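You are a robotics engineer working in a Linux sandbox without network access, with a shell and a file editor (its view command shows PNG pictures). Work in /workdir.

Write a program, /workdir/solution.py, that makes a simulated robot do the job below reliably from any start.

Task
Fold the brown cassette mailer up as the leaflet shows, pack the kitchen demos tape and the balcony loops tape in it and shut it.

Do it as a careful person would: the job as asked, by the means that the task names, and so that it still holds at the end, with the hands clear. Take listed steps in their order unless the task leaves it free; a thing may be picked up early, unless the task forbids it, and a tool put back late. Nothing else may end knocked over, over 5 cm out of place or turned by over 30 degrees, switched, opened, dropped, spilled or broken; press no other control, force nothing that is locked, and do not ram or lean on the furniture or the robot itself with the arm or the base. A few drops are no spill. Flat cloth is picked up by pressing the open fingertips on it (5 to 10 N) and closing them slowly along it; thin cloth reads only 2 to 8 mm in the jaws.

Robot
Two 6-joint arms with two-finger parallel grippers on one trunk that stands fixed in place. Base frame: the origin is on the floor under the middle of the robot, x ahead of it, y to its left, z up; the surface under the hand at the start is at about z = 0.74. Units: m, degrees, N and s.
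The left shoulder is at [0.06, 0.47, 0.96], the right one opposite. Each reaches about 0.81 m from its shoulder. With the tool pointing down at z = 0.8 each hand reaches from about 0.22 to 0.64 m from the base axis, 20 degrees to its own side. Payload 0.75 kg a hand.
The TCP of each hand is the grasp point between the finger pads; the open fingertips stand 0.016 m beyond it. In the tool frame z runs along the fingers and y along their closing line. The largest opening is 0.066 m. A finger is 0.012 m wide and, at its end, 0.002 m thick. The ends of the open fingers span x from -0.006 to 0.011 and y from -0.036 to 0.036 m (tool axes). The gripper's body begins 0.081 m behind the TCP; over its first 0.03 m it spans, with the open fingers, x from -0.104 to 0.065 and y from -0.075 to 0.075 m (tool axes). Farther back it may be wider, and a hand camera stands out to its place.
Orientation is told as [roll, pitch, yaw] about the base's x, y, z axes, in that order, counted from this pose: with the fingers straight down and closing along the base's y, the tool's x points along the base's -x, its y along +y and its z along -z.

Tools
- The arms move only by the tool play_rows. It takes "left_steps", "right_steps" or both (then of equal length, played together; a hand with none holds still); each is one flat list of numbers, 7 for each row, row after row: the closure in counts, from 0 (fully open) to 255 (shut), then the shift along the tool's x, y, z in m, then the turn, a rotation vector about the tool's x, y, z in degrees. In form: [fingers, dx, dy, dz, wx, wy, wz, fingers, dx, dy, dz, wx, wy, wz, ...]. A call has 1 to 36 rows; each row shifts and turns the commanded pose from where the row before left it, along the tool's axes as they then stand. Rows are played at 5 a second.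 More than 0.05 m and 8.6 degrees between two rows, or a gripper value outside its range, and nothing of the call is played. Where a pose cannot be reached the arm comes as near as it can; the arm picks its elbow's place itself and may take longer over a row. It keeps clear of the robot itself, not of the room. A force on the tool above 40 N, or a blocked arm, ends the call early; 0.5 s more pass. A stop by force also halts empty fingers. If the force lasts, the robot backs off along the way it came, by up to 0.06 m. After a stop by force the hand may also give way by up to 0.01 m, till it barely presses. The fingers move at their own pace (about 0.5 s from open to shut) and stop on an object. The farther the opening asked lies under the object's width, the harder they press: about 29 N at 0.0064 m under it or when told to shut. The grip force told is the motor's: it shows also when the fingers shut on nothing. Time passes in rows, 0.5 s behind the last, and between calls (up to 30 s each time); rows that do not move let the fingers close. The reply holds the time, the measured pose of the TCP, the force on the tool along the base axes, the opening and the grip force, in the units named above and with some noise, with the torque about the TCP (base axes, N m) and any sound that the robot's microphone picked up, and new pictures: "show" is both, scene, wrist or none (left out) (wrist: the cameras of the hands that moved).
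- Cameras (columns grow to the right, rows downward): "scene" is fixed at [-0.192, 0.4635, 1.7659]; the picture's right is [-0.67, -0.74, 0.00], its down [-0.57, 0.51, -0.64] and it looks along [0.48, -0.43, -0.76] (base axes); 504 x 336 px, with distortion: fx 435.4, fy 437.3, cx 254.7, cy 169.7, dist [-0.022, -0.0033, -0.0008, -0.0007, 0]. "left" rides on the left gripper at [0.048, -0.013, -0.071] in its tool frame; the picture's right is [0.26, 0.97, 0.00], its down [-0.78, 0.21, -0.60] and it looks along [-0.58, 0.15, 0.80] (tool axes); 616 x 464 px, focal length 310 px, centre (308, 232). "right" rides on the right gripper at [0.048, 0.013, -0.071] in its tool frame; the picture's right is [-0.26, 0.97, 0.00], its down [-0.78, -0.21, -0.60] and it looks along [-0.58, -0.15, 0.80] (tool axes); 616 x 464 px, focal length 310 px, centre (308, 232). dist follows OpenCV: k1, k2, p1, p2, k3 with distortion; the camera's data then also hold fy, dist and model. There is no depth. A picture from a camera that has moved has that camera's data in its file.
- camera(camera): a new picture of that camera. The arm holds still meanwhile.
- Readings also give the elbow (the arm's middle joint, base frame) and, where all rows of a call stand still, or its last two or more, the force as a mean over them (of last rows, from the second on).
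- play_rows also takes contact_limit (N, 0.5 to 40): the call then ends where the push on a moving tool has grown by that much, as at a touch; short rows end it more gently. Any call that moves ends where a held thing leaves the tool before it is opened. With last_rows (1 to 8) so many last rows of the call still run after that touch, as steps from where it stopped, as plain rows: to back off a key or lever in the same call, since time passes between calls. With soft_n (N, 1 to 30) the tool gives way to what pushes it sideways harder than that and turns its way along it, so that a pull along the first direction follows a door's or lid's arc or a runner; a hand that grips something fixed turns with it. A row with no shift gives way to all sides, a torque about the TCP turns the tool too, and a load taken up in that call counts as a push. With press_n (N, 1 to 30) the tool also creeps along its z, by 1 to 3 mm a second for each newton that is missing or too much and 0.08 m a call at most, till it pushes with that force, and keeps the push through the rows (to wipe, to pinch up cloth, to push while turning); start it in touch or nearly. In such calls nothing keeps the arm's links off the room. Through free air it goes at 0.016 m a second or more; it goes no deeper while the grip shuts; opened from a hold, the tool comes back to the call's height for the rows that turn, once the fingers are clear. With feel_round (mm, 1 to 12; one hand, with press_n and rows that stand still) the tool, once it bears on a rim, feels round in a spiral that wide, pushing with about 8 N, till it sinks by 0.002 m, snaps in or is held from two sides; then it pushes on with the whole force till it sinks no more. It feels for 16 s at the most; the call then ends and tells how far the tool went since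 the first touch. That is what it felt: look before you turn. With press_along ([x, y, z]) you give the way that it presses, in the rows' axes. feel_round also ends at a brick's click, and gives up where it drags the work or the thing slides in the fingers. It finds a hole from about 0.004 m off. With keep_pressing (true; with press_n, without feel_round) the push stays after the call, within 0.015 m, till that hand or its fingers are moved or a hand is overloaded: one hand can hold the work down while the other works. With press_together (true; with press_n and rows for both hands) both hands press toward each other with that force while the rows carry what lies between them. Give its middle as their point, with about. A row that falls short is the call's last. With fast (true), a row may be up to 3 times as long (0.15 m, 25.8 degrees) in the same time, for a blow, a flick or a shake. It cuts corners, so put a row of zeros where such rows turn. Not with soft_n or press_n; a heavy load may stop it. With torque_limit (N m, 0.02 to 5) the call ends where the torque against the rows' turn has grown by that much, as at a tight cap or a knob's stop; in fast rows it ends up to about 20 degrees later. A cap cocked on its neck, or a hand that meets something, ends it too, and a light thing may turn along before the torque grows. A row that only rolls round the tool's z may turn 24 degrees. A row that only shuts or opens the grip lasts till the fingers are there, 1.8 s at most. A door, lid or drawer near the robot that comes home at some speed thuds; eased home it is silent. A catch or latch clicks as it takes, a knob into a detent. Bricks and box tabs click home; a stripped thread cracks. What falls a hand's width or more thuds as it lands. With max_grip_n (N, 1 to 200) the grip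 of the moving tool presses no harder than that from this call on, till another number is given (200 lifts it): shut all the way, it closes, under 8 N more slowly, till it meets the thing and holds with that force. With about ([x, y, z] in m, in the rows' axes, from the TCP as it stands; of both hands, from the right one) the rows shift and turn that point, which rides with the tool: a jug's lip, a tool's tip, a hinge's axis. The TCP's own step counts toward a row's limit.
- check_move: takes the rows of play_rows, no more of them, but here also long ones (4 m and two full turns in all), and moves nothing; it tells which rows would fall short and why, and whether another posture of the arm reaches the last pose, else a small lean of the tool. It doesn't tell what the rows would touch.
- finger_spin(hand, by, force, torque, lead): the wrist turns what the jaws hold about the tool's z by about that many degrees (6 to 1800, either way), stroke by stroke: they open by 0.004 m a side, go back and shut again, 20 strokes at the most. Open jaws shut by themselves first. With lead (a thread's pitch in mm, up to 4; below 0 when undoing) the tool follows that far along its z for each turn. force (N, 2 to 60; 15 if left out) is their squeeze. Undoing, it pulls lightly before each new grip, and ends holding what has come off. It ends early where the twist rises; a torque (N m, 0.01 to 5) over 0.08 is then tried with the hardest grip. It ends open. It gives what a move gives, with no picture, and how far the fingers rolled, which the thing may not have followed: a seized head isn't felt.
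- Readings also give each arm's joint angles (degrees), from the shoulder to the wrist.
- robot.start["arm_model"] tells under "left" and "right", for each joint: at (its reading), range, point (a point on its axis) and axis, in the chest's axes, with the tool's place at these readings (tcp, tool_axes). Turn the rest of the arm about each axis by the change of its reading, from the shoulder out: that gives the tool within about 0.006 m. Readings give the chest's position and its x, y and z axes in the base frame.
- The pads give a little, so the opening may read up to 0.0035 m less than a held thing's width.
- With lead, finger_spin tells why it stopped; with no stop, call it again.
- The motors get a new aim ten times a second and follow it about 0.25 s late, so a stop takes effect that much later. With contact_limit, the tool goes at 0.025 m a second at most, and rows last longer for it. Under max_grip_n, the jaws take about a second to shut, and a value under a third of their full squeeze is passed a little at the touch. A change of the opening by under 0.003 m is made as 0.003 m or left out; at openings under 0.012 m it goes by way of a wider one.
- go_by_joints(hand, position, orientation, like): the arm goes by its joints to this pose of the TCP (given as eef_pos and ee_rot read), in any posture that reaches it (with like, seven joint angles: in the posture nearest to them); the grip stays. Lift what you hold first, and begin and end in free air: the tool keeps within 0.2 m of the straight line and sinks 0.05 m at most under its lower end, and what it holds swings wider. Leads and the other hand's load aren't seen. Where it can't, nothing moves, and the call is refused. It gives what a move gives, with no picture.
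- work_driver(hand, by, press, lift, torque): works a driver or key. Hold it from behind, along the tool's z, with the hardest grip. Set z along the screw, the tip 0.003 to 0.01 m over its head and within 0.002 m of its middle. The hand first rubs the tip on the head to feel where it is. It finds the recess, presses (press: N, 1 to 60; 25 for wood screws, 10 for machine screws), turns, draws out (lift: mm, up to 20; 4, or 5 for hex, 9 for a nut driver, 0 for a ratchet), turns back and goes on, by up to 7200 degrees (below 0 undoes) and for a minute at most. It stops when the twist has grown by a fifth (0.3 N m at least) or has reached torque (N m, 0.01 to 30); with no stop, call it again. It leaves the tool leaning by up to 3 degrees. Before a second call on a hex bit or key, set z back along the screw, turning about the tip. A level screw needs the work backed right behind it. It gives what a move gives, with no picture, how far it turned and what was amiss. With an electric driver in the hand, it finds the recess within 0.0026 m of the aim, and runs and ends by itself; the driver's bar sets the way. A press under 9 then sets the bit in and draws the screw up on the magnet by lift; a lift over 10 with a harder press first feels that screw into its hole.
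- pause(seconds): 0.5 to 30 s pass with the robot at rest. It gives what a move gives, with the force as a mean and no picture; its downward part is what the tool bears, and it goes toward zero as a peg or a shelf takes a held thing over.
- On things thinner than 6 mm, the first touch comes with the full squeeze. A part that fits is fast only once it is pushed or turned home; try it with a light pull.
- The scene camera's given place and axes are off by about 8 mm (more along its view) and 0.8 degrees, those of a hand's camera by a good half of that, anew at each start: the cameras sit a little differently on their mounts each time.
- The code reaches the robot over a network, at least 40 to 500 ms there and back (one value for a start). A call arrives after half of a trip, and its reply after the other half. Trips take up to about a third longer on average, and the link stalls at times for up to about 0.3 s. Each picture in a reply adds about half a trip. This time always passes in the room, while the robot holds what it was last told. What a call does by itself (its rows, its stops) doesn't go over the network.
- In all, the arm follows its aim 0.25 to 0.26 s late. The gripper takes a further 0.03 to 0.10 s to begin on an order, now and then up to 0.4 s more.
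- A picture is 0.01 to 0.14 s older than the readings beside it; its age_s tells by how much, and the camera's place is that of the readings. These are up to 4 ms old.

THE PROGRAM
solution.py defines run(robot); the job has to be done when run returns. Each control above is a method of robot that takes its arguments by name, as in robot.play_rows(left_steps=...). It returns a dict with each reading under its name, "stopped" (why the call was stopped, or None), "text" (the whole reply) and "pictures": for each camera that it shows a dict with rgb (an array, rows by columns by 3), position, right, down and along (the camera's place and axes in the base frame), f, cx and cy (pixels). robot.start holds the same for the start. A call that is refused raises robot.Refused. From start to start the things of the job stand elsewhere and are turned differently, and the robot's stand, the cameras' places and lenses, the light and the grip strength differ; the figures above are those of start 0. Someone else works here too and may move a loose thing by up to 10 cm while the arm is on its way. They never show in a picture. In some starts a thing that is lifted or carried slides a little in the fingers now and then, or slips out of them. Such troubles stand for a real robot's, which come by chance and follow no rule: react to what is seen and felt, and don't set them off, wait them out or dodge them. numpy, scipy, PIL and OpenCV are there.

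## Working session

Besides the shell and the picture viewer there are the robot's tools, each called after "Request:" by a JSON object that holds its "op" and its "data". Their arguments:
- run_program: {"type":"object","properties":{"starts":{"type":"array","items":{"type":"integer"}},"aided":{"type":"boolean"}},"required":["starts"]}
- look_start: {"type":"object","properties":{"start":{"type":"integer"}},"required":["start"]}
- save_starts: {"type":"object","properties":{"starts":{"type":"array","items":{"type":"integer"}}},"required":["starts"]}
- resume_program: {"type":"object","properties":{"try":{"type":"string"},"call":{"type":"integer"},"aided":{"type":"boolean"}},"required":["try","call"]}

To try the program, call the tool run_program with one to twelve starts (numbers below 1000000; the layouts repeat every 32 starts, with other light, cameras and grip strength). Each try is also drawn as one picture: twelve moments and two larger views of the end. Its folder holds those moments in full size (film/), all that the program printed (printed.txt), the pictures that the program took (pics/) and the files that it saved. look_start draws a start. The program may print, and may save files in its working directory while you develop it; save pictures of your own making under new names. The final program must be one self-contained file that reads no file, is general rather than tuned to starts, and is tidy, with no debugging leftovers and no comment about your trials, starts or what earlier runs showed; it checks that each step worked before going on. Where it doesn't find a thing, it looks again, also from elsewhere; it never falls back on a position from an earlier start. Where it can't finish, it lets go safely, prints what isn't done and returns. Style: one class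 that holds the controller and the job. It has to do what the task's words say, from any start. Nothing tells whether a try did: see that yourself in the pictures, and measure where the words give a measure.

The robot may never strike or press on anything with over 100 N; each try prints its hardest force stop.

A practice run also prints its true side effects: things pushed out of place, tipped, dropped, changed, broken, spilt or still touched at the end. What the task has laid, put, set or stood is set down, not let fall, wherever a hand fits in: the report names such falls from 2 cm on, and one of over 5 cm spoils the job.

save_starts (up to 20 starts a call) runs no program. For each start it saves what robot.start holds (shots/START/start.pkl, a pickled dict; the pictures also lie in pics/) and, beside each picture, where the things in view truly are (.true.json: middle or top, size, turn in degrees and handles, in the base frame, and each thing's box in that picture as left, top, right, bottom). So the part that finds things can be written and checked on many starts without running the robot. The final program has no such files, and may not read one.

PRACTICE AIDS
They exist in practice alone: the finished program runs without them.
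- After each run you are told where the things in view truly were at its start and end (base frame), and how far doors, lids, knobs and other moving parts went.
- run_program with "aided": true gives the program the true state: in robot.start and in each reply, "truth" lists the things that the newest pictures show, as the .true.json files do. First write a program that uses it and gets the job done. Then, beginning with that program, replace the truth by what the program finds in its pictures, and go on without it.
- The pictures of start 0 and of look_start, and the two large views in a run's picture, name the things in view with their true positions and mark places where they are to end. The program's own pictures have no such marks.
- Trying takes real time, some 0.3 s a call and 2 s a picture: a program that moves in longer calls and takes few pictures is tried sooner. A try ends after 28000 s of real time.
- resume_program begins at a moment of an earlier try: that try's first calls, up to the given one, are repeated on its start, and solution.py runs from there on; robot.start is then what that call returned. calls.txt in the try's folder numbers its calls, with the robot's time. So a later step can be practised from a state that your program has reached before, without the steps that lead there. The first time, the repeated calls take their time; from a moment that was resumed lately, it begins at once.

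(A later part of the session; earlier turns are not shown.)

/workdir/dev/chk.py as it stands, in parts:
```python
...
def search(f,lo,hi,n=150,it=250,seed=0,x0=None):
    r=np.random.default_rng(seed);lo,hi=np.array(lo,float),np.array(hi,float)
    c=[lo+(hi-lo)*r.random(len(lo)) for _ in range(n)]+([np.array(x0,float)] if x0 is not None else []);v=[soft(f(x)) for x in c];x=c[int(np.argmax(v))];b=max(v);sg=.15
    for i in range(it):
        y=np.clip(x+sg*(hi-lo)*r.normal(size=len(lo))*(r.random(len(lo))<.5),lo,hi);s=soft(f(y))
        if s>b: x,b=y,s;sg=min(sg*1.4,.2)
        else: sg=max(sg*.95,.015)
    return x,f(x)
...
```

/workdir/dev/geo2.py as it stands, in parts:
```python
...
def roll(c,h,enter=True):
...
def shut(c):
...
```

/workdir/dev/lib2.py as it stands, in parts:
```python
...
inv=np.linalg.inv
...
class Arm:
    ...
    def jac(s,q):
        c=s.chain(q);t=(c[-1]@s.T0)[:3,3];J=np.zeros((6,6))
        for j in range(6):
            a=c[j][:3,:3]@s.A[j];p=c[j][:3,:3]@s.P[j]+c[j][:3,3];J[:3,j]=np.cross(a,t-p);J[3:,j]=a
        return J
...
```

View /workdir/m.png

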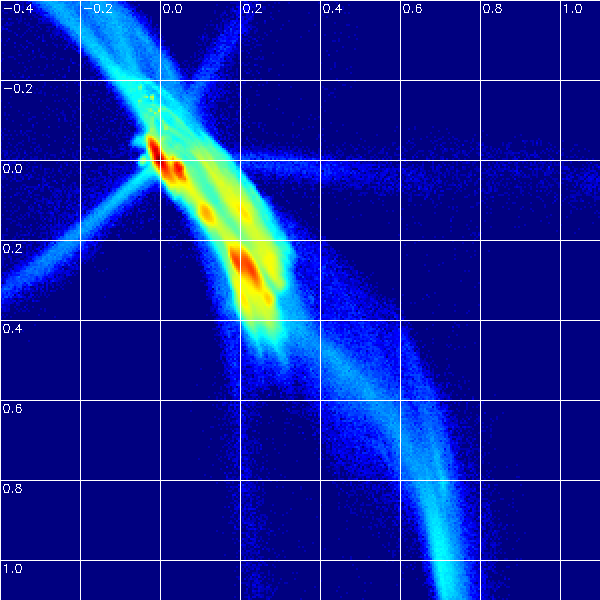

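```bash
mkdir -p /workdir/src; cd /workdir/src; cat > a_geo.py <<'E'
"""Fold the cassette mailer, pack both tapes in it and shut it.

Lengths are in mm and angles in degrees; joint vectors are in radians. Unless it says otherwise, a hand's
pose is that of the point between its fingertips, in the mailer's frame: origin under the middle of the base,
x toward the lid, y to the left, z up.
"""
import re
from functools import partial
from types import SimpleNamespace

import cv2
import numpy as np
from numpy.linalg import inv, norm
from scipy.ndimage import gaussian_filter, map_coordinates
from scipy.optimize import least_squares
from scipy.spatial.transform import Rotation

SIGN = {"left": 1, "right": -1}
OTHER = {"left": "right", "right": "left"}
TABLE = 740
OPEN = 66


# ---------------------------------------------------------------- poses

def sin(angle):
    return np.sin(np.radians(angle))


def cos(angle):
    return np.cos(np.radians(angle))


def pose(point, axes=np.eye(3)):
    T = np.eye(4)
    T[:3, :3], T[:3, 3] = axes, point[:3]
    return T


def shift(x=0, y=0, z=0):
    return pose((x, y, z))


def turn(x=0, y=0, z=0, about=(0, 0, 0)):
    """Rotation by a rotation vector about a point."""
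    R = cv2.Rodrigues(np.radians([x, y, z], dtype=float))[0]
    return pose(about - R @ about, R)


def from_twist(v):
    return shift(*v[:3]) @ turn(*v[3:])


def twist(T):
    return np.r_[T[:3, 3], Rotation.from_matrix(T[:3, :3]).as_rotvec(degrees=True)]


def between(A, B, t):
    return A @ from_twist(t * twist(inv(A) @ B))


def steps_between(A, B, length, angle):
    """How many steps of at most this length and angle lead from A to B."""
    v = twist(inv(A) @ B)
    return int(max(norm(v[:3]) / length, norm(v[3:]) / angle)) + 1


def up(T, distance):
    return shift(z=distance) @ T


def back(T, distance):
    return T @ shift(z=-distance)


def place(x, y, yaw):
    """A pose on the table, in the robot's frame."""
    return shift(x, y, TABLE) @ turn(z=yaw)


def yaw_of(T):
    return np.degrees(np.arctan2(T[1, 0], T[0, 0]))


DOWN = np.diag([-1., 1, -1, 1])


def aim(h, point, yaw=0, fore=0, out=0):
    """Hand h at a point, leaning toward the robot by fore and to its own side by out; yaw is mirrored too."""
    s = SIGN[h]
    return pose(point) @ turn(-s * out, -fore) @ turn(z=s * yaw) @ DOWN


def by_finger(T, opening, finger):
    """The hand's pose when the tip of one finger (+1 or -1 along the tool's y) is at T."""
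    return T @ shift(y=-finger * (opening / 2 + 1))


# ---------------------------------------------------------------- arms

TIP = shift(3.6, 0, 16)
JOINT_POINTS = np.array([[60, 470, 912], [60, 470, 960], [119.6, 470, 1260], [119.6, 470, 1460],
                         [119.6, 470, 1560], [119.6, 470, 1664.7], [119.6, 470, 1759.8]])
JOINT_RANGE = np.radians([[-175, 175], [-104, 70], [2, 178], [-175, 175], [-105, 126], [-175, 175]])
LINK_MASSES = (.7, .7, .9)
# How far each joint trails its command, in degrees: for each N m of the arm's weight, through friction, and
# for each N m of an outer load.
SAG = np.array([0, .16, .07, .5, .1, 0])
FRICTION = np.array([.14, .6, .4, .08, .22, .2])
FRICTION_PER_WEIGHT = np.array([0, .04, 0, 0, 0, 0])
GIVE = np.array([.43, .2, .2, .6, .3, 1])


def linkage(h, q):
    """Points and axes of the joints, and the TCP's pose, in the robot's frame."""
    s = SIGN[h]
    T, points, axes = np.eye(4), [], []
    for point, axis, angle in zip(JOINT_POINTS * [1, s, 1], [(0, 0, -s), (0, 1, 0), (0, 1, 0), (0, 0, -s),
                                                             (0, 1, 0), (0, 0, -s)], np.degrees(q)):
        T = T @ turn(*np.multiply(axis, angle), about=point)
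        points.append(T[:3, :3] @ point + T[:3, 3])
        axes.append(T[:3, :3] @ axis)
    return np.array(points), np.array(axes), T @ pose(JOINT_POINTS[6] * [1, s, 1])


def forward(h, q):
    return linkage(h, q)[2]


def wrap(angle):
    return (angle + np.pi) % (2 * np.pi) - np.pi


def inverse(h, T, near=None, flipped=False):
    """Joints for a TCP pose: those nearest to near, else those with the wrist bent the given way."""
    s = SIGN[h]
    wrist = T[:3, 3] - 199.8 * T[:3, 2] - JOINT_POINTS[1] * [1, s, 1]
    upper, fore, crank = np.hypot(59.6, 300), 300, np.arctan2(59.6, 300)
    c = (wrist @ wrist - upper ** 2 - fore ** 2) / (2 * upper * fore)
    if abs(c) > 1:
        raise Setback(f"the {h} hand does not reach")
    azimuth, elbow = np.arctan2(wrist[1], wrist[0]), np.arccos(c)
    pitch = np.arctan2(norm(wrist[:2]), wrist[2]) - np.arctan2(fore * np.sin(elbow), upper + fore * c)
    M = (turn(z=np.degrees(azimuth)) @ turn(y=np.degrees(pitch + elbow)))[:3, :3].T @ T[:3, :3]
    both = [np.array([-s * azimuth, pitch - crank, elbow + crank, -s * np.arctan2(k * M[1, 2], k * M[0, 2]),
                      k * np.arctan2(norm(M[:2, 2]), M[2, 2]), -s * np.arctan2(k * M[2, 1], -k * M[2, 0])])
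            for k in (1, -1)]
    if near is None:
        return both[flipped]
    return min((near + wrap(q - near) for q in both), key=lambda q: abs(q - near).sum())


def in_range(q, margin=0):
    return (abs(q - JOINT_RANGE.mean(1)) <= np.ptp(JOINT_RANGE, axis=1) / 2 - np.radians(margin)).all()


def lead(h, q, way, wrench):
    """What to add to the joints so that they get to q, moving this way and exerting this wrench."""
    points, axes, T = linkage(h, q)
    centres = (points[2], points[4], back(T, 100)[:3, 3])
    weight = sum(mass * (np.cross(centre - points, [0, 0, -9.8]) * axes).sum(1) * (np.arange(6) <= joint)
                 for mass, centre, joint in zip(LINK_MASSES, centres, (1, 2, 5))) / 1000
    load = (np.cross(axes, T[:3, 3] - points) @ wrench[:3] + axes @ wrench[3:]) / 1000
    loaded = np.ones(6)
    loaded[1:3] = .3 + .7 * np.clip(abs(1 - load[1:3] / weight[1:3]), 0, 1)
    return np.radians(-SAG * weight + loaded * way * (FRICTION + FRICTION_PER_WEIGHT * abs(weight)) + GIVE * load)


# ---------------------------------------------------------------- the mailer

CARD = 3


def blank():
    """Each panel of the flat blank: its parent, a point on its crease, the crease's axis and its outline."""
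    round_end = [(212, 67.5), (244, 67), (254, 64), (260.5, 56.7), (263.3, 47)]
    panels = {
        "base": (None, (0, 0), (0, 0), [(-52.5, -83.3), (52.5, -83.3), (52.5, 83.3), (-52.5, 83.3)]),
        "front": ("base", (-52.5, 0), (0, 1), [(-52.5, 80), (-110, 80), (-110, -80), (-52.5, -80)]),
        "back": ("base", (52.5, 0), (0, -1), [(52.5, -80), (110.5, -80), (110.5, 80), (52.5, 80)]),
        "lid": ("back", (110.5, 0), (0, -1), [(110.5, -72), (212, -72), (212, 72), (110.5, 72)]),
        "flap": ("lid", (212, 0), (0, -1), [(x, -y) for x, y in round_end] + round_end[::-1])}
    ear = [(55.5, 80), (108.5, 80), (106.5, 103), (92.5, 126.8), (58.5, 126.8), (55.5, 122)]
    wing = [(112.5, 72), (204, 72), (188.3, 120), (157, 120), (139.3, 109.8), (125.3, 97.5), (115.5, 84)]
    for h, s in SIGN.items():
        for name, parent, crease, outline in (
                ("front ear", "front", 80, [(-x, y) for x, y in ear]),
                ("back ear", "back", 80, ear),
                ("outer", "base", 83.3, [(-54, 83.3), (54, 83.3), (54, 141.2), (-54, 141.2)]),
                ("top", f"{h} outer", 141.2, [(-49.5, 141.2), (49.5, 141.2), (49.5, 148.1), (-49.5, 148.1)]),
                ("inner", f"{h} top", 148.1, [(-49.5, 148.1), (49.5, 148.1), (47, 203), (-47, 203)]),
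                ("wing", "lid", 72, wing)):
            panels[f"{h} {name}"] = (parent, (0, s * crease), (s, 0), [(x, s * y) for x, y in outline])
    return panels


PANELS = blank()
SIDE_PARTS = ("outer", "top", "inner")
# The angles that a side's three creases take on as it is pushed up and rolled over.
ROLLING = np.array([[0, 0, 0], [30, 7, 6], [55, 11, 9], [78, 18, 13], [90, 32, 16], [90, 68, 22], [90, 85, 32],
                    [90, 90, 48], [90, 90, 70], [90, 90, 90]])
WALLS_UP = {"front": 90, "back": 90}


def folded(angles):
    """Where each panel lies at these crease angles, as a move from its place in the flat blank."""
    frames = {"base": np.eye(4)}
    for name, (parent, point, axis, _) in PANELS.items():
        if parent:
            angle = angles.get(name, 0)
            frames[name] = frames[parent]
            if angle:
                frames[name] = frames[name] @ turn(axis[0] * angle, axis[1] * angle, about=(*point, CARD / 2))
    return frames


def spot(panel, angles, x, y, z=0):
    """Where a point of the flat blank lies at these angles; z = 0 is the panel's outer face."""
    return (folded(angles)[panel] @ [x, y, z, 1])[:3]


def clamp(panel, angles, x, y, heading, face):
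    """A grip on both faces of a panel, the fingers pointing along heading in the flat blank."""
    along, closing = np.array([cos(heading), sin(heading), 0]), np.array([0, 0, face])
    return folded(angles)[panel] @ pose((x, y, CARD / 2), np.c_[np.cross(closing, along), closing, along])


def side_angles(h, total):
    return {f"{h} {part}": np.interp(total, ROLLING.sum(1), ROLLING[:, i]) for i, part in enumerate(SIDE_PARTS)}


def rim_samples(spacing=4):
    """Points all round each panel: the panel's number, the point on both faces, and the rim's direction."""
    owner, points, directions = [], [], []
    for number, (*_, outline) in enumerate(PANELS.values()):
        for a, b in zip(np.array(outline), np.roll(outline, 1, 0)):
            count = max(1, int(norm(b - a) / spacing))
            for t in (np.arange(count) + .5) / count:
                owner.append(number)
                points.append([[*(a + t * (b - a)), z, 1] for z in (0, CARD)])
                directions.append([*(b - a) / norm(b - a), 0, 0])
    return np.array(owner), np.array(points), np.array(directions)


RIM_OWNER, RIM_POINTS, RIM_DIRECTIONS = rim_samples()
PRISMS = [np.array([(x, y, z, 1) for x, y in outline for z in (0, CARD)]) for *_, outline in PANELS.values()]


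def solids(box, angles):
    return [prism @ (box @ frame).T for prism, frame in zip(PRISMS, folded(angles).values())]


TAPE = np.array([109, 17, 70])
TAPES = {"kitchen demos tape": "orange", "balcony loops tape": "blue"}


def cuboid(T, size):
    return np.array([(*size * (np.array(corner) - .5), 1) for corner in np.ndindex(2, 2, 2)]) @ T.T


# ---------------------------------------------------------------- pictures

def project(view, points):
    """Pixels of points given in the camera's frame."""
    return view.focal * points[..., :2] / np.maximum(points[..., 2:3], 1) + view.centre


def read_colours(view, rgb):
    """Take the light's cast from the grey table, and mark card, tapes and the dark robot in the picture."""
    rgb = gaussian_filter(rgb.astype(np.float32), (.8, .8, 0)) + 1
    red, yellow = np.log(rgb[..., 0] / rgb[..., 1]), np.log(rgb[..., 1] / rgb[..., 2])
    bright = rgb.max(-1)
    grey = (bright > 60) & (abs(red) < .12) & (abs(yellow) < .22)
    cast = np.median(red[grey]), np.median(yellow[grey])
    red, yellow = red - cast[0], yellow - cast[1]
    view.light = np.median(bright[grey])
    view.grey = rgb.mean(-1)
    view.warmth = (rgb[..., 0] - np.exp(sum(cast)) * rgb[..., 2]) / view.light
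    dark = (bright < .36 * view.light) & (abs(red + yellow) < .35) | (bright < .15 * view.light)
    view.dark = cv2.dilate(dark.astype(np.uint8), np.ones((5, 5)))
    marks = {"card": (red > .1) & (yellow > .17), "orange": (red > .5) & (yellow > .4),
             "blue": (red < -.25) & (yellow < -.35)}
    view.marks = {name: cv2.resize(np.where(dark, 0, 2. * mark - 1).astype(np.float32), None, fx=.5, fy=.5,
                                   interpolation=cv2.INTER_AREA) for name, mark in marks.items()}


def silhouette(view, camera, bodies, shape, scale=1):
    """The mask of convex bodies as a camera at this pose sees them."""
    mask, T = np.zeros(shape, np.uint8), inv(camera).T
    for body in bodies:
        corners = np.clip(project(view, body @ T) * scale - .5, -2000, 2000)
        cv2.fillConvexPoly(mask, cv2.convexHull(np.round(16 * corners).astype(np.int32)), 1, shift=4)
    return mask


def overlap(views, colour, bodies):
    """Pixels of this colour less pixels of other colours under the bodies' silhouette."""
    return sum(cv2.sumElems(view.marks[colour] * silhouette(view, view.camera, bodies, view.marks[colour].shape, .5))[0]
               for view in views)


def climb(score, x, steps, rounds=4):
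    """Pattern search for the highest score, halving the steps in each round."""
    x, steps = np.array(x, float), np.diag(steps).astype(float)
    best = score(x)
    for _ in range(rounds):
        improved = True
        while improved:
            improved = False
            for step in (*steps, *-steps):
                value = score(x + step)
                if value > best:
                    x, best, improved = x + step, value, True
        steps /= 2
    return x, best


def sample(image, pixels):
    return map_coordinates(image, [pixels[..., 1] - .5, pixels[..., 0] - .5], order=1, mode="nearest")


def inside(image, pixels, margin):
    return ((pixels > margin) & (pixels < np.array(image.shape[::-1]) - margin)).all(-1)


def image_normals(view, points, directions):
    along = project(view, points + .1 * directions) - project(view, points)
    return along[:, ::-1] * [-1, 1] / (norm(along, axis=1)[:, None] + 1e-9)


def steepest_fall(image, pixels, normals, reach):
    """Where the image falls most along each normal, and by how much."""
    offsets = np.arange(-reach - 2.5, reach + 2.6, .5)
    profile = sample(image, pixels[:, None] + offsets[:, None] * normals[:, None])
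    fall = profile[:, :-4] - profile[:, 4:]
    rows, peak = np.arange(len(fall))[:, None], fall[:, 3:-3].argmax(1)[:, None] + 3 + np.arange(-3, 4)
    weights = np.maximum(fall[rows, peak], 0) ** 2 + 1e-12
    offset = (offsets[2:-2][peak] * weights).sum(1) / weights.sum(1)
    return pixels + offset[:, None] * normals, fall[rows, peak][:, 3]


def card_edges(view, camera, box, angles, reach):
    """Pair the points of the mailer's silhouette with the card's edges near them in the picture."""
    mask = silhouette(view, camera, solids(box, angles), view.warmth.shape)
    frames = (inv(camera) @ box @ np.array(list(folded(angles).values())))[RIM_OWNER]
    points = np.einsum("nij,nfj->nfi", frames, RIM_POINTS)
    normals = image_normals(view, points[:, 0], np.einsum("nij,nj->ni", frames, RIM_DIRECTIONS))
    index, normals = np.tile(np.arange(len(points)), 2), np.r_[normals, -normals]
    both = project(view, points)[index]
    face = np.einsum("nfi,ni->nf", both, normals).argmax(1)
    pixels = both[np.arange(len(face)), face]
    keep = inside(mask, pixels, reach + 3) & (points[index, 0, 2] > 30)
    for distance in (2.5, 6):
        keep &= sample(mask, pixels + distance * normals) == 0
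    keep &= sample(view.dark, pixels + 2 * normals) == 0
    index, face, pixels, normals = index[keep], face[keep], pixels[keep], normals[keep]
    targets, fall = steepest_fall(view.warmth, pixels, normals, reach)
    found = (fall > .05) & (sample(view.dark, targets + 2 * normals) == 0)
    return SimpleNamespace(owner=RIM_OWNER[index[found]], points=RIM_POINTS[index, face][found],
                           targets=targets[found], normals=normals[found], sought=len(index))


def fit_outline(views, box, angles, box_slack, camera_slack, angle_slack, reaches):
    """Adjust the box's place, the cameras and the named angles until the silhouettes lie on the card's edges."""
    slack = np.r_[box_slack, np.tile(camera_slack, len(views)), list(angle_slack.values())]

    def state(x):
        x = x * slack
        cameras = [view.camera @ from_twist(x[3 + 6 * i:9 + 6 * i]) for i, view in enumerate(views)]
        bent = {name: angles[name] + d for name, d in zip(angle_slack, x[3 + 6 * len(views):])}
        return cameras, box @ shift(x[0], x[1]) @ turn(z=x[2]), {**angles, **bent}

    def misses(x):
        cameras, placed, bent = state(x)
        frames = placed @ np.array(list(folded(bent).values()))
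        return np.concatenate([
            ((project(view, np.einsum("nij,nj->ni", (inv(camera) @ frames)[e.owner], e.points)) - e.targets)
             * e.normals).sum(1) for view, camera, e in zip(views, cameras, edges)])

    def residuals(x):
        d = misses(x) / scale
        return np.r_[np.sign(d) * np.sqrt(np.log1p(d ** 2)), 2 * x]

    x = np.zeros(len(slack))
    for reach in reaches:
        cameras, placed, bent = state(x)
        edges, scale = [card_edges(*pair, placed, bent, reach) for pair in zip(views, cameras)], max(.8, reach / 4)
        result = least_squares(residuals, x, max_nfev=12, xtol=1e-3, ftol=1e-4)
        x = result.x
    hits = (abs(misses(x)) < 1.5).sum()
    cameras, placed, bent = state(x)
    return SimpleNamespace(cameras=cameras, box=placed, angles=bent, hits=hits,
                           quality=hits / max(sum(e.sought for e in edges), 60),
                           information=result.jac.T @ result.jac / np.outer(slack, slack))


def finger_rims(opening):
    """Points, directions and outward directions of the fingers' edges that a hand's camera sees (TCP frame)."""
    rims = []
    for k in (1, -1):
        for s in range(3, 44, 3):
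            rims.append([(-1.21 - .364 * s, k * (opening / 2 - .06 + .101 * s), 16 - s), (-.364, .101 * k, -1),
                         (-1, -k, 0)])
            if s < 32:
                rims.append([(8.48 + .203 * s, k * (opening / 2 + 2.11 + .43 * s), 16 - s), (.203, .43 * k, -1),
                             (1, k, 0)])
        rims += [[(x, k * opening / 2, 16), (1, 0, 0), (0, -k, 1)] for x in (0, 2, 4, 6)]
    return np.array(rims, float).transpose(1, 0, 2)


def fit_mount(views, mount):
    """Where a hand's camera sits on the hand, from the fingers' edges in its pictures."""
    slack = np.r_[[6] * 3, [.9] * 3]

    def seen(x, points):
        T = inv(mount) @ from_twist(x * slack)
        return points @ T[:3, :3].T + T[:3, 3]

    def residuals(x):
        return np.concatenate([((project(view, seen(x, points)) - targets) * normals).sum(1)
                               for view, points, targets, normals in edges] + [x])

    x = np.zeros(6)
    for reach in (22, 10, 4, 3):
        edges = []
        for view in views:
            points, directions, outward = finger_rims(view.opening)
            near = seen(x, points)
            pixels, normals = project(view, near), image_normals(view, near, seen(x, points + directions) - near)
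            normals *= np.sign(((project(view, seen(x, points + .1 * outward)) - pixels) * normals).sum(1))[:, None]
            rough, _ = steepest_fall(-np.minimum(view.grey, .65 * view.light), pixels, normals, reach)
            targets, rise = steepest_fall(-view.grey, rough, normals, 1)
            keep = (inside(view.grey, pixels, 5) & (rise > .1 * view.light)
                    & (sample(view.grey, targets - 3 * normals) < .45 * view.light))
            edges.append((view, points[keep], targets[keep], normals[keep]))
        x = least_squares(residuals, x, loss="cauchy", f_scale=max(.7, reach / 5)).x
    return inv(from_twist(x * slack)) @ mount


class Setback(Exception):
    """A step did not go as planned."""


E
cat > b_ctl.py <<'E'
class MailerPacker:
    """The controller of both arms, and the job."""

    def __init__(self, robot):
        self.robot = robot
        self.reply = robot.start
        self.box = np.eye(4)
        self.angles = dict.fromkeys(PANELS, 0.)
        self.packed = []
        self.heard = ""
        self.arms = {}
        for h in SIGN:
            picture = robot.start["pictures"][h]
            u, _, v = np.linalg.svd(np.c_[picture["right"], picture["down"], picture["along"]])
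            self.arms[h] = SimpleNamespace(
                base=np.eye(4), zero=np.zeros(6), tool=np.eye(4),
                mount=inv(self.reading(h)) @ pose(1000 * np.array(picture["position"]), u @ v),
                goal=self.joints(h), command=self.reading(h), drifted=True, opening=OPEN,
                way=np.zeros(6), bias=np.zeros(6), wrench=np.zeros(6))

    # ------------------------------------------------------------ moving

    def call(self, tool, **arguments):
        try:
            self.reply = getattr(self.robot, tool)(**arguments)
        except self.robot.Refused as refusal:
            raise Setback(f"the robot refused a move: {refusal}") from refusal
        self.heard += str(self.reply.get("heard", ""))

    def reading(self, h):
        axes = Rotation.from_euler("xyz", self.reply[f"{h}_ee_rot"], degrees=True).as_matrix()
        return pose(1000 * np.array(self.reply[f"{h}_eef_pos"]), axes) @ DOWN

    def joints(self, h):
        return inverse(h, self.reading(h), np.radians(np.delete(self.reply[f"{h}_joint angles"], 2)))

    def width(self, h):
        return 1000 * self.reply[f"{h}_width"]

    def tcp(self, h, q):
        """Where the TCP truly is at these joint readings, in the robot's frame."""
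        arm = self.arms[h]
        return arm.base @ forward(h, q + arm.zero) @ arm.tool

    def tip(self, h, q):
        return inv(self.box) @ self.tcp(h, q) @ TIP

    def goal(self, h):
        return self.tip(h, self.arms[h].goal)

    def solve(self, h, T, near=None, flipped=False):
        arm = self.arms[h]
        return inverse(h, inv(arm.base) @ self.box @ T @ inv(arm.tool @ TIP), near, flipped) - arm.zero

    def command(self, h, q):
        """Make q the arm's goal and return the TCP pose that has to be commanded for it."""
        arm = self.arms[h]
        arm.way = np.clip(arm.way + (q - arm.goal) / np.radians(.08), -1, 1)
        arm.goal = q
        arm.command = forward(h, q + lead(h, q, arm.way, arm.wrench) + arm.bias)
        return arm.command

    def play(self, paths, **options):
        """Play equally long lists of (pose, opening), one for each moving hand."""
        solved = {}
        for h, path in paths.items():
            q, solved[h] = self.arms[h].goal, []
            for T, _ in path:
                q = self.solve(h, T, q)
                if not in_range(q):
                    raise Setback(f"the {h} arm would pass a joint's limit")
                solved[h].append(q)
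        rows, source = {h: [] for h in paths}, []
        for i in range(len(path)):
            legs = {h: (self.arms[h].command, self.command(h, solved[h][i])) for h in paths}
            count = max(steps_between(A, B, 45, 8.3) for A, B in legs.values())
            source += [i] * count
            for h, (A, B) in legs.items():
                self.arms[h].opening = opening = paths[h][i][1]
                for k in range(count):
                    step = twist(inv(between(A, B, k / count)) @ between(A, B, (k + 1) / count))
                    rows[h].append([np.clip(255 * (1 - opening / OPEN), 0, 255), *step[:3] / 1000, *step[3:]])
        for first in range(0, len(source), 36):
            self.call("play_rows", **{f"{h}_steps": np.ravel(rows[h][first:first + 36]).tolist() for h in paths},
                      **options)
            stop = self.reply["stopped"] or next((key for key in self.reply if "out of reach" in key), None)
            if stop:
                held = {h: [(self.goal(h), arm.opening)] * len(path) for h, arm in self.arms.items()}
                self.take_stock()
                if "left the tool" not in stop:
                    raise Setback(stop)
                row = min(first + int(re.search(r"in row (\d+)", stop).group(1)), len(source) - 1)
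                return self.play({h: rest[source[row]:] for h, rest in {**held, **paths}.items()}, **options)

    def take_stock(self):
        """A stop has reset the commands of both arms to where they then were."""
        for h, arm in self.arms.items():
            arm.goal, arm.drifted = self.joints(h), True
            arm.command = forward(h, arm.goal + lead(h, arm.goal, np.zeros(6), np.zeros(6)) / 2)

    def track(self, keys, step=25, angle=6, hold=0, **options):
        """Move the hands together in straight legs through their lists of (pose, opening)."""
        paths = {h: [(self.goal(h), self.arms[h].opening)] for h in keys}
        for leg in zip(*keys.values()):
            count = max(steps_between(paths[h][-1][0], T, step, angle) for h, (T, _) in zip(keys, leg))
            for h, (T, opening) in zip(keys, leg):
                start, was = paths[h][-1]
                paths[h] += [(between(start, T, k / count), was + (opening - was) * k / count)
                             for k in range(1, count + 1)]
        self.play({h: path[1:] + path[-1:] * hold for h, path in paths.items()}, **options)

    def move(self, h, *poses, opening=None, **options):
        """Move one hand through poses; with none, it stays where it is."""
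        if opening is not None:
            self.arms[h].opening = opening
        self.track({h: [(T, self.arms[h].opening) for T in poses or [self.goal(h)]]}, **options)

    def swing(self, h, T, opening=None, flipped=False, angle=7):
        """Move a hand through free air by its joints."""
        arm = self.arms[h]
        arm.bias = np.zeros(6)
        arm.opening = arm.opening if opening is None else opening
        q = self.solve(h, T, flipped=flipped)
        if flipped or arm.goal[4] < 0 or arm.drifted:
            command = self.command(h, q)
            self.call("go_by_joints", hand=h, position=(command[:3, 3] / 1000).tolist(),
                      orientation=Rotation.from_matrix((command @ DOWN)[:3, :3]).as_euler("xyz", degrees=True).tolist(),
                      like=np.insert(np.degrees(q), 2, 0).tolist())
            arm.drifted = False
            if self.reply["stopped"]:
                self.take_stock()
                raise Setback(self.reply["stopped"])
        count = int(np.degrees(abs(q - arm.goal)).max() / 12) + 1
        while True:
            poses = [self.tip(h, between_joints) for between_joints in np.linspace(arm.goal, q, count + 1)]
            if all(steps_between(A, B, 35, angle) == 1 for A, B in zip(poses, poses[1:])):
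                return self.play({h: [(T, arm.opening) for T in poses[1:]]})
            count += 1

    def settle(self, h):
        """Correct the command until the hand stands within a millimetre of its goal."""
        arm = self.arms[h]
        for _ in range(4):
            q = self.joints(h)
            if norm((self.goal(h) - self.tip(h, q))[:3, 3]) < 1:
                return
            error = arm.goal - q
            arm.bias += np.where(np.sign(error) * arm.way > .9, .8, .4) * error
            arm.way = np.where(abs(error) > np.radians(.1), np.sign(error), arm.way)
            self.move(h, hold=1)

    def approach(self, h, *poses, **options):
        self.move(h, *poses, hold=1, **options)
        self.settle(h)

    def press(self, h, down, finger=0, fore=0):
        """From the next move on, push with these forces (N), through one fingertip or both."""
        arm = self.arms[h]
        force = self.box[:3, :3] @ [-fore, 0, -down]
        lever = self.tcp(h, arm.goal)[:3, :3] @ (TIP[:3, 3] + [0, 34 * finger, 0])
        arm.wrench = np.r_[force, np.cross(lever, force)]

    def check_grip(self, h, what, least, most):
        if not least <= self.width(h) <= most:
            raise Setback(f"the {h} hand does not hold {what}: it is {self.width(h):.1f} mm open")

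    def let_go(self):
        """Open both hands where they are and draw them out along their fingers."""
        for h in SIGN:
            self.press(h, 0)
            if self.goal(h)[2, 3] < 220:
                self.move(h, opening=min(max(self.width(h) + 14, 22), OPEN), hold=2, max_grip_n=200)
                for T in (back(self.goal(h), 45), shift(0, 20 * SIGN[h], 40) @ back(self.goal(h), 70)):
                    try:
                        self.move(h, T, step=15)
                    except Setback:
                        continue

    # ------------------------------------------------------------ seeing

    def view(self, h, picture=None):
        if picture is None:
            self.call("camera", camera=h)
            picture = self.reply["pictures"][h]
        view = SimpleNamespace(hand=h, joints=self.joints(h), opening=self.width(h), focal=picture["f"],
                               centre=np.array([picture["cx"], picture["cy"]]))
        view.camera = self.tcp(h, view.joints) @ self.arms[h].mount
        read_colours(view, picture["rgb"])
        return view

    def go_to_lookout(self, h):
        """Bring a hand to its own side of the mailer, high up, with its camera on it."""
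        x, y = self.box[:2, 3]
        point = (np.clip(x - 10, 290, 400), y + 135) if h == "left" else (np.clip(x - 10, 290, 330), min(y - 135, 0))
        self.swing(h, inv(self.box) @ aim(h, (*point, TABLE + 255), -90, 0, 20), OPEN)

    def search_box(self, views, angles):
        """The mailer's rough place anywhere on the table."""
        bodies = solids(np.eye(4), angles)

        def score(x):
            return overlap(views, "card", [body @ place(*x).T for body in bodies])

        grid = [(x, y, yaw) for x in range(230, 500, 35) for y in range(-110, 340, 35) for yaw in range(-48, 49, 16)]
        found = [climb(score, x, (16, 16, 8)) for x in sorted(grid, key=score)[-4:]]
        return place(*max(found, key=lambda item: item[1])[0])

    def fit_box(self, views, box, changed):
        """Fit the mailer's place and angles, from a place near by and for any angle of the changed creases."""
        angles = dict(self.angles)
        for _ in range(2):
            bodies = solids(np.eye(4), angles)
            x, _ = climb(lambda x: overlap(views, "card", [body @ place(*x).T for body in bodies]),
                         (*box[:2, 3], yaw_of(box)), (8, 8, 4), 3)
            box = place(*x)
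            for name in changed:
                angles[name] = max(range(0, 121, 4), key=lambda a: overlap(
                    views, "card", solids(box, {**angles, name: a})) - .3 * abs(a - self.angles[name]))
        slack = {name: 12 if name in changed else 3 for name in PANELS if name in changed or angles[name]}
        return fit_outline(views, box, angles, (20, 20, 10), (1.2, 1.2, 1.2, .25, .25, .25), slack, (9, 5, 3))

    def locate(self, views, changed):
        fit = self.fit_box(views, self.box, changed)
        if fit.quality < .7:
            fit = max(fit, self.fit_box(views, self.search_box(views, self.angles), changed), key=lambda f: f.quality)
        return fit

    def look(self, changed=()):
        """Measure the mailer's place and angles with both hand cameras."""
        for h in sorted(SIGN, key=lambda h: self.goal(h)[2, 3]):
            self.go_to_lookout(h)
        fit = self.locate([self.view(h) for h in SIGN], changed)
        if fit.quality < .5 or norm((fit.box - self.box)[:3, 3]) > 40:
            self.box = fit.box
            for h in SIGN:
                self.go_to_lookout(h)
                self.move(h, shift(-15, 25 * SIGN[h], 15) @ self.goal(h), hold=1)
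            fit = self.locate([self.view(h) for h in SIGN], changed)
        if fit.quality < .4:
            raise Setback("the mailer is not to be seen")
        self.box, self.angles = fit.box, fit.angles

    def survey(self, h):
        """Pictures of the flat blank from many postures of one arm."""
        self.swing(OTHER[h], inv(self.box) @ aim(OTHER[h], (300, -400 * SIGN[h], 1010)))
        views, heights = [], (130, 170, 120, 190, 150)
        for i, (yaw, fore, out) in enumerate(SURVEY):
            T = aim(h, (0, 0, 0), yaw, fore, out)
            gaze, height = T[:3, :3] @ [-.33, .15 * SIGN[h], 1], heights[i % len(heights)]
            target = (self.box @ [25, 35 * SIGN[h], 0, 1])[:3]
            camera = target + gaze / gaze[2] * (height + 85)
            T[:3, 3] = camera - T[:3, :3] @ (self.arms[h].mount - TIP)[:3, 3]
            T[0, 3] = np.clip(T[0, 3], 280, 460)
            try:
                q = self.solve(h, inv(self.box) @ T)
            except Setback:
                continue
            if in_range(q, 8) and q[4] > .35 and q[2] > .55 and len(views) < 10:
                self.swing(h, inv(self.box) @ T, (OPEN, 50, OPEN, 35, OPEN, 20)[len(views) % 6])
                self.move(h, hold=1)
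                views.append(self.view(h))
        return views

    def calibrate(self):
        """Find each arm's joint errors and its camera's mount, with the flat blank as the target."""
        self.box = self.search_box([self.view(h, self.robot.start["pictures"][h]) for h in SIGN], self.angles)
        for _ in range(3):
            for h in SIGN:
                self.go_to_lookout(h)
            self.box = self.search_box([self.view(h) for h in SIGN], self.angles)
            views = self.survey("left") + self.survey("right")
            if self.adjust(views):
                return
        raise Setback("the cameras could not be calibrated on the blank")

    def adjust(self, views):
        """Fit both arms and the blank's place to the views; tell whether they agree."""
        for h, arm in self.arms.items():
            arm.mount = fit_mount([view for view in views if view.hand == h], arm.mount)
        bodies, good = solids(np.eye(4), self.angles), []
        for view in views:
            view.camera = self.tcp(view.hand, view.joints) @ self.arms[view.hand].mount
            x, _ = climb(lambda x: overlap([view], "card", [body @ place(*x).T for body in bodies]),
                         (*self.box[:2, 3], yaw_of(self.box)), (16, 16, 6))
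            fit = fit_outline([view], place(*x), self.angles, [1e-3] * 3, (30, 30, 30, 6, 6, 6), {}, (16, 8, 4, 3))
            if fit.quality > .6 and fit.hits > 80:
                view.seen = inv(fit.box) @ fit.cameras[0]
                spread = 2.25 * inv(fit.information[3:, 3:]) + np.diag([.3] * 3 + [.06] * 3) ** 2
                view.weight = np.linalg.cholesky(inv(spread)).T
                good.append(view)
        slack, rough = np.r_[np.tile([3] * 6 + [3] * 3 + [.17] * 3 + [2, 2, 1], 2), 50, 50, 20], self.box

        def apply(x):
            x = x * slack
            for arm, part in zip(self.arms.values(), (x[:15], x[15:30])):
                arm.zero, arm.tool, arm.base = np.radians(part[:6]), from_twist(part[6:12]), shift(*part[12:])
            self.box = rough @ shift(*x[30:32]) @ turn(z=x[32])

        def residuals(x):
            apply(x)
            return np.concatenate([view.weight @ twist(inv(self.box @ view.seen) @ self.tcp(view.hand, view.joints)
                                                       @ self.arms[view.hand].mount) for view in good] + [x])

        if min(sum(view.hand == h for view in good) for h in SIGN) < 5:
            return False
        result = least_squares(residuals, np.zeros(33), loss="soft_l1", f_scale=2)
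        self.misfit = np.sqrt(np.mean(result.fun[:-33] ** 2))
        apply(result.x * (self.misfit < 2.5))
        return self.misfit < 2.5

E
cat > c_job.py <<'E'
    # ------------------------------------------------------------ the flat blank and the long walls

    def offset_from(self, station):
        """How far the mailer is from a place: the distance, with 2 mm counted for each degree."""
        error = twist(inv(place(*station)) @ self.box)
        return np.hypot(norm(error[:2]), 2 * error[5])

    def drag(self, station):
        """Slide the blank toward a place under two fingertips: sideways first, away from the tapes."""
        h, goal = "left", place(*station)
        if station[1] - self.box[1, 3] > 30:
            goal = place(min(station[0], self.box[0, 3]), station[1], yaw_of(self.box))
        T = aim(h, (-10, 45, 2.5) if self.angles["back"] < 20 else (-72, 30, 2.5))
        self.swing(h, up(T, 70), OPEN)
        self.approach(h, up(T, 4))
        self.move(h, T, step=2)
        self.press(h, 14)
        self.move(h, hold=1)
        self.move(h, inv(self.box) @ goal @ T, step=6, angle=2, hold=1)
        self.press(h, 0)
        self.box = between(self.box, goal, .85)
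        self.move(h, up(self.goal(h), 6), up(self.goal(h), 90))

    def lift_ear(self, wall):
        """Pin the wall under one fingertip and curl its left ear up with the other, so that it can be gripped."""
        h, ear, length = "left", f"left {wall} ear", 46.8
        rest = max(self.angles[ear], 0)
        top, squeeze = (34, 6) if rest < 6 else (60, 7)
        inset = 64 - length * cos(rest)

        def pinned(tilt, z, opening=OPEN):
            return by_finger(shift(76 if wall == "back" else -76, 80 - inset, z) @ turn(x=tilt) @ DOWN, opening, -1)

        rise, run = length * sin(top), inset + length * cos(top)
        span = np.hypot(rise, run)
        tilt = np.degrees(np.arctan2(rise, run) - np.arcsin(.6 * length * sin(rest) / span))
        self.swing(h, pinned(-1.7, 70), OPEN)
        self.approach(h, pinned(-1.7, 6))
        self.move(h, pinned(-1.7, 2.5), step=2)
        self.press(h, 25, -1)
        self.move(h, hold=1)
        self.move(h, opening=span - 4, hold=2, max_grip_n=squeeze)
        self.move(h, *[pinned(a, 2.5, 64 + (span - 64) * (a / tilt) ** 2)
                       for a in np.linspace(2, tilt, int(tilt / 4) + 1)], hold=1)
        self.press(h, 0)
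        self.move(h, pinned(tilt, 5, span))
        self.move(h, pinned(tilt, 5) @ shift(y=2), opening=OPEN, hold=1, max_grip_n=200)
        self.angles[ear] = max(rest, .6 * (top - 14))
        self.move(h, back(self.goal(h), 30), up(back(self.goal(h), 30), 70))

    def carry(self, h, station):
        """Carry the mailer, just clear of the table, in the hand that holds it."""
        start, goal = self.goal(h), place(*station)
        end = inv(self.box) @ goal @ start
        self.move(h, up(start, 4), up(end, 4), end, step=12, angle=3, hold=1)
        self.box = goal

    def fold_wall(self, wall, station, next_station):
        """Bend the back or front wall well past upright by its left ear, then carry the mailer on by it."""
        h, ear = "left", f"left {wall} ear"
        if self.offset_from(station) > 22 and self.angles[wall] < 20:
            return self.drag(station)
        if self.angles[ear] < 20 and self.angles[wall] < 20:
            return self.lift_ear(wall)
        x, heading, ear_angles = (76, 239, (54, 37, -5, -22)) if wall == "back" else (-76, -43, (56, 35, 0, -20))

        def grip(angle, ear_angle=None):
            ear_angle = np.interp(angle, (0, 45, 90, 130), ear_angles) if ear_angle is None else ear_angle
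            return clamp(ear, {wall: angle, ear: ear_angle}, x, 106, heading, -1)

        now = self.angles[wall]
        T = pose(spot(ear, self.angles, x, 106, 3.5), grip(now)[:3, :3])
        self.swing(h, up(back(T, 35), 130 if wall == "back" else 80), 28, flipped=wall == "back")
        self.approach(h, back(T, 35))
        self.move(h, T, step=8, hold=1)
        self.move(h, *[between(T, grip(now), t) for t in (.01, .2, .5, 1)], opening=0, hold=1)
        self.check_grip(h, "the ear", 1, 5)
        self.move(h, *[grip(a) for a in (5, 20, 45, 60, 75, 90, 110, 120, 134) if a > now], angle=4)
        self.angles.update({wall: 79, ear: 0})
        self.check_grip(h, "the ear", 1, 5)
        self.call("pause", seconds=30)
        self.move(h, grip(110), grip(90), grip(82, 0), angle=5)
        self.carry(h, next_station)
        self.move(h, opening=24, hold=2)
        self.move(h, back(self.goal(h), 15), up(back(self.goal(h), 30), 50), up(back(self.goal(h), 30), 170))

    # ------------------------------------------------------------ ears and sides

    def front_grip(self, h, angle=88):
        y, lean, face = (27, 29, -1) if h == "left" else (19, 36, 1)
        return clamp("front", {"front": angle}, -76, SIGN[h] * y, -SIGN[h] * lean, SIGN[h] * face)

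    def hold_front(self, h, station):
        """Take the front wall, set it upright and hold the mailer down by it at the given place."""
        T = self.front_grip(h, self.angles["front"])
        self.swing(h, up(back(T, 60), 40), 30)
        self.approach(h, back(T, 45))
        self.move(h, T, step=12, hold=1)
        self.move(h, opening=0, hold=2)
        self.check_grip(h, "the front wall", 1, 5)
        if self.offset_from(station) > 15:
            self.carry(h, station)
        self.move(h, self.front_grip(h), angle=3)
        self.press(h, 8)
        self.move(h, hold=1)

    def release_front(self, h):
        T = self.front_grip(h, 80)
        self.press(h, 0)
        self.move(h, T, angle=3)
        self.move(h, opening=25, hold=2)
        self.move(h, back(T, 50), up(back(T, 70), 80))

    def sweep_ear(self, h, wall):
        """Push an ear round with the closed fingertips, far enough for it to stay square."""
        ear, wall_angle = f"{h} {wall} ear", 88 if wall == "front" else self.angles["back"]
        first, last = np.array(EAR_POSTURES[ear])

        def behind(angle, gap=5):
            point = spot(ear, {wall: wall_angle, ear: angle}, 84.5 if wall == "back" else -84.5, 117 * SIGN[h], -gap)
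            return aim(h, point, *first + (last - first) * np.clip(angle / 142, 0, 1))

        now = min(self.angles[ear], 60)
        self.swing(h, up(back(behind(now, 22), 70), 30), 0)
        self.move(h, back(behind(now, 22), 50), behind(now, 22), step=15, hold=1)
        self.move(h, *[behind(a) for a in (now, 15, 30, 50, 70, 90, 110, 125, 142) if a >= now], step=8, hold=1)
        self.angles[ear] = 82
        self.call("pause", seconds=30)
        self.move(h, *[behind(a) for a in (125, 105, 85, 70)], step=8)
        self.move(h, back(behind(65), 40), up(back(behind(65), 80), 40))

    def ears_in(self, h):
        return min(self.angles[f"{h} {wall} ear"] for wall in ("front", "back")) > 68

    def fold_ears(self, h):
        self.stand_by(h)
        self.hold_front(OTHER[h], EAR_STATION)
        for wall in ("front", "back"):
            if self.angles[f"{h} {wall} ear"] <= 68:
                self.sweep_ear(h, wall)
        self.stand_by(h)
        self.release_front(OTHER[h])

    def stand_by(self, h):
        self.swing(h, inv(self.box) @ aim(h, (330, self.box[1, 3] + 260 if h == "left" else -250, 1000)))

    def under_side(self, h, total, opening=0, lean=0, gap=0):
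        """The pose in which one finger bears on a side's last panel when its creases add up to total."""
        x, outs, fores, yaws = SIDE_POSTURES[h]
        progress = np.interp(total, (0, 75, 138, 207), (0, .3, .7, 1))
        out = np.interp(total, (0, 75, 138, 180, 207, 240, 270), (*outs, outs[-1], 10, 3, 0)) + lean
        slant = np.clip(112 - out - total, 0, 90)
        y = 203 - np.interp(total, (80, 138, 180, 228, 270), (26, 18, 13, 7, 1)) * cos(slant)
        gap += 1 + 26 * sin(slant) + min(3, .3 * slant)
        point = spot(f"{h} inner", side_angles(h, total), x, SIGN[h] * y, -gap)
        T = aim(h, point, 180 + np.interp(progress, (0, 1), yaws), np.interp(progress, (0, 1), fores), out)
        return by_finger(T, opening, SIGN[h])

    def scoop_side(self, h, grip, tilt):
        """Tip the mailer up by the other hand's grip, get under the side, and set the mailer down again."""
        holder, s = OTHER[h], SIGN[h]
        now = np.clip(self.angles[f"{h} outer"], 0, 60)

        def tipped(k):
            return turn(x=s * tilt * k, about=(0, -83.3 * s, 0))

        self.press(holder, 0)
        self.move(holder, *[tipped(k) @ grip for k in (.25, .5, .75, 1)], step=10, angle=3)
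        T = tipped(1) @ self.under_side(h, now, 0, tilt + now, 6)
        self.swing(h, shift(0, 40 * s, 78) @ T, 0)
        self.move(h, shift(0, 40 * s, 18) @ T, T, step=15, hold=1)
        self.press(holder, 9)
        shares = np.linspace(1, 0, 7)
        self.track({holder: [(tipped(k) @ grip, 0) for k in shares],
                    h: [(tipped(k) @ self.under_side(h, 75 + (now - 75) * k, 0, (tilt + now) * k), 0)
                        for k in shares]}, step=8, angle=4)
        self.angles.update(side_angles(h, 75))

    def raise_right_side(self):
        """Crease the right side so that it stays half up, then bring the mailer within the right hand's reach."""
        h = "right"
        self.stand_by(h)
        if self.angles["right outer"] < 30:
            self.hold_front("left", EAR_STATION)
            self.scoop_side(h, self.front_grip("left"), 25)
            self.move(h, *[self.under_side(h, total) for total in (95, 115, 130)], step=6, angle=4, hold=2)
            self.call("pause", seconds=20)
            self.move(h, *[self.under_side(h, total) for total in (115, 95, 75, 55)], step=10, angle=4)
            self.angles.update({"right outer": 48, "right top": 10, "right inner": 0})
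            self.move(h, up(back(self.goal(h), 40), 40))
            self.stand_by(h)
            self.press("left", 0)
            self.carry("left", RIGHT_STATION)
        else:
            self.hold_front("left", RIGHT_STATION)
        self.release_front("left")

    def square_walls(self):
        """Press the left hand's fingertips on both left ears and draw the front and back wall upright by them."""
        h = "left"

        def on_ears(k):
            angles = {wall: self.angles[wall] + k * (91 - self.angles[wall]) for wall in WALLS_UP}
            angles.update({"left front ear": 82, "left back ear": 80})
            a, b = spot("left front ear", angles, -97, 119, 1.5), spot("left back ear", angles, 97, 119, 1.5)
            return aim(h, (a + b) / 2, 90, 0, 50) @ shift(8.4, 0, 10), b[0] - a[0] - 12

        T, opening = on_ears(0)
        self.swing(h, up(back(T, 40), 50), opening)
        self.approach(h, up(T, 10))
        self.move(h, T, step=4)
        self.press(h, 8)
        self.move(h, hold=1, max_grip_n=10)
        self.track({h: [on_ears(k / 6) for k in range(1, 7)]}, step=8, angle=4, hold=3)
        self.angles.update(WALLS_UP)

    def roll_over(self, h, *totals):
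        openings = np.interp(totals, (95, 115, 138, 160, 180, 195, 207, 218, 228), (0, 20, 50, 60, 63, 63, 60, 52, 44))
        self.track({h: [(self.under_side(h, total, w), w) for total, w in zip(totals, openings)]},
                   step=5, angle=4, hold=1)

    def close_side(self, h):
        """Roll the inner wall down, squeeze it to the outer one and push its tabs into their slots."""
        s = SIGN[h]

        def astride(opening, z):
            T = self.under_side(h, 270, 10)
            T[1:3, 3] = s * (84.8 - opening / 2), z
            return T

        self.roll_over(h, 195, 207, 218, 228)
        self.press(h, 10, s)
        self.track({h: [(astride(42, 12), 42), (astride(40, 3.5), 40)]}, step=3, angle=4, hold=2)
        self.press(h, 0)
        self.track({h: [(astride(w, 4), w) for w in (39, 34, 29, 24, 20, 16, 12, 8, 4)] + [(astride(6, 4), 0)]},
                   step=8, angle=4, hold=3)
        self.check_grip(h, "the side wall", 7, 12)
        self.angles.update({**side_angles(h, 270), f"{h} front ear": 90, f"{h} back ear": 90})
        self.move(h, astride(10, 4), opening=16, hold=2)
        self.move(h, astride(10, 18))
        self.move(h, opening=0, hold=6, max_grip_n=11)
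        self.press(h, 26)
        self.move(h, astride(10, 4), step=3, hold=3)
        self.press(h, 0)
        self.move(h, opening=22, hold=3, max_grip_n=200)
        self.move(h, astride(10, 90))

    def seat_side(self, h):
        """Press on the top of a side wall, so that its tabs are fully home."""
        T, aside = aim(h, (-15, 77.5 * SIGN[h], 62), 90, 10), shift(-40, 50 * SIGN[h], 40)
        self.move(h, aside @ self.goal(h), opening=0)
        self.swing(h, aside @ T)
        self.approach(h, up(T, 8))
        self.move(h, T, step=3)
        self.press(h, 24)
        self.move(h, hold=3)
        self.press(h, 0)
        self.move(h, up(T, 15), aside @ T)

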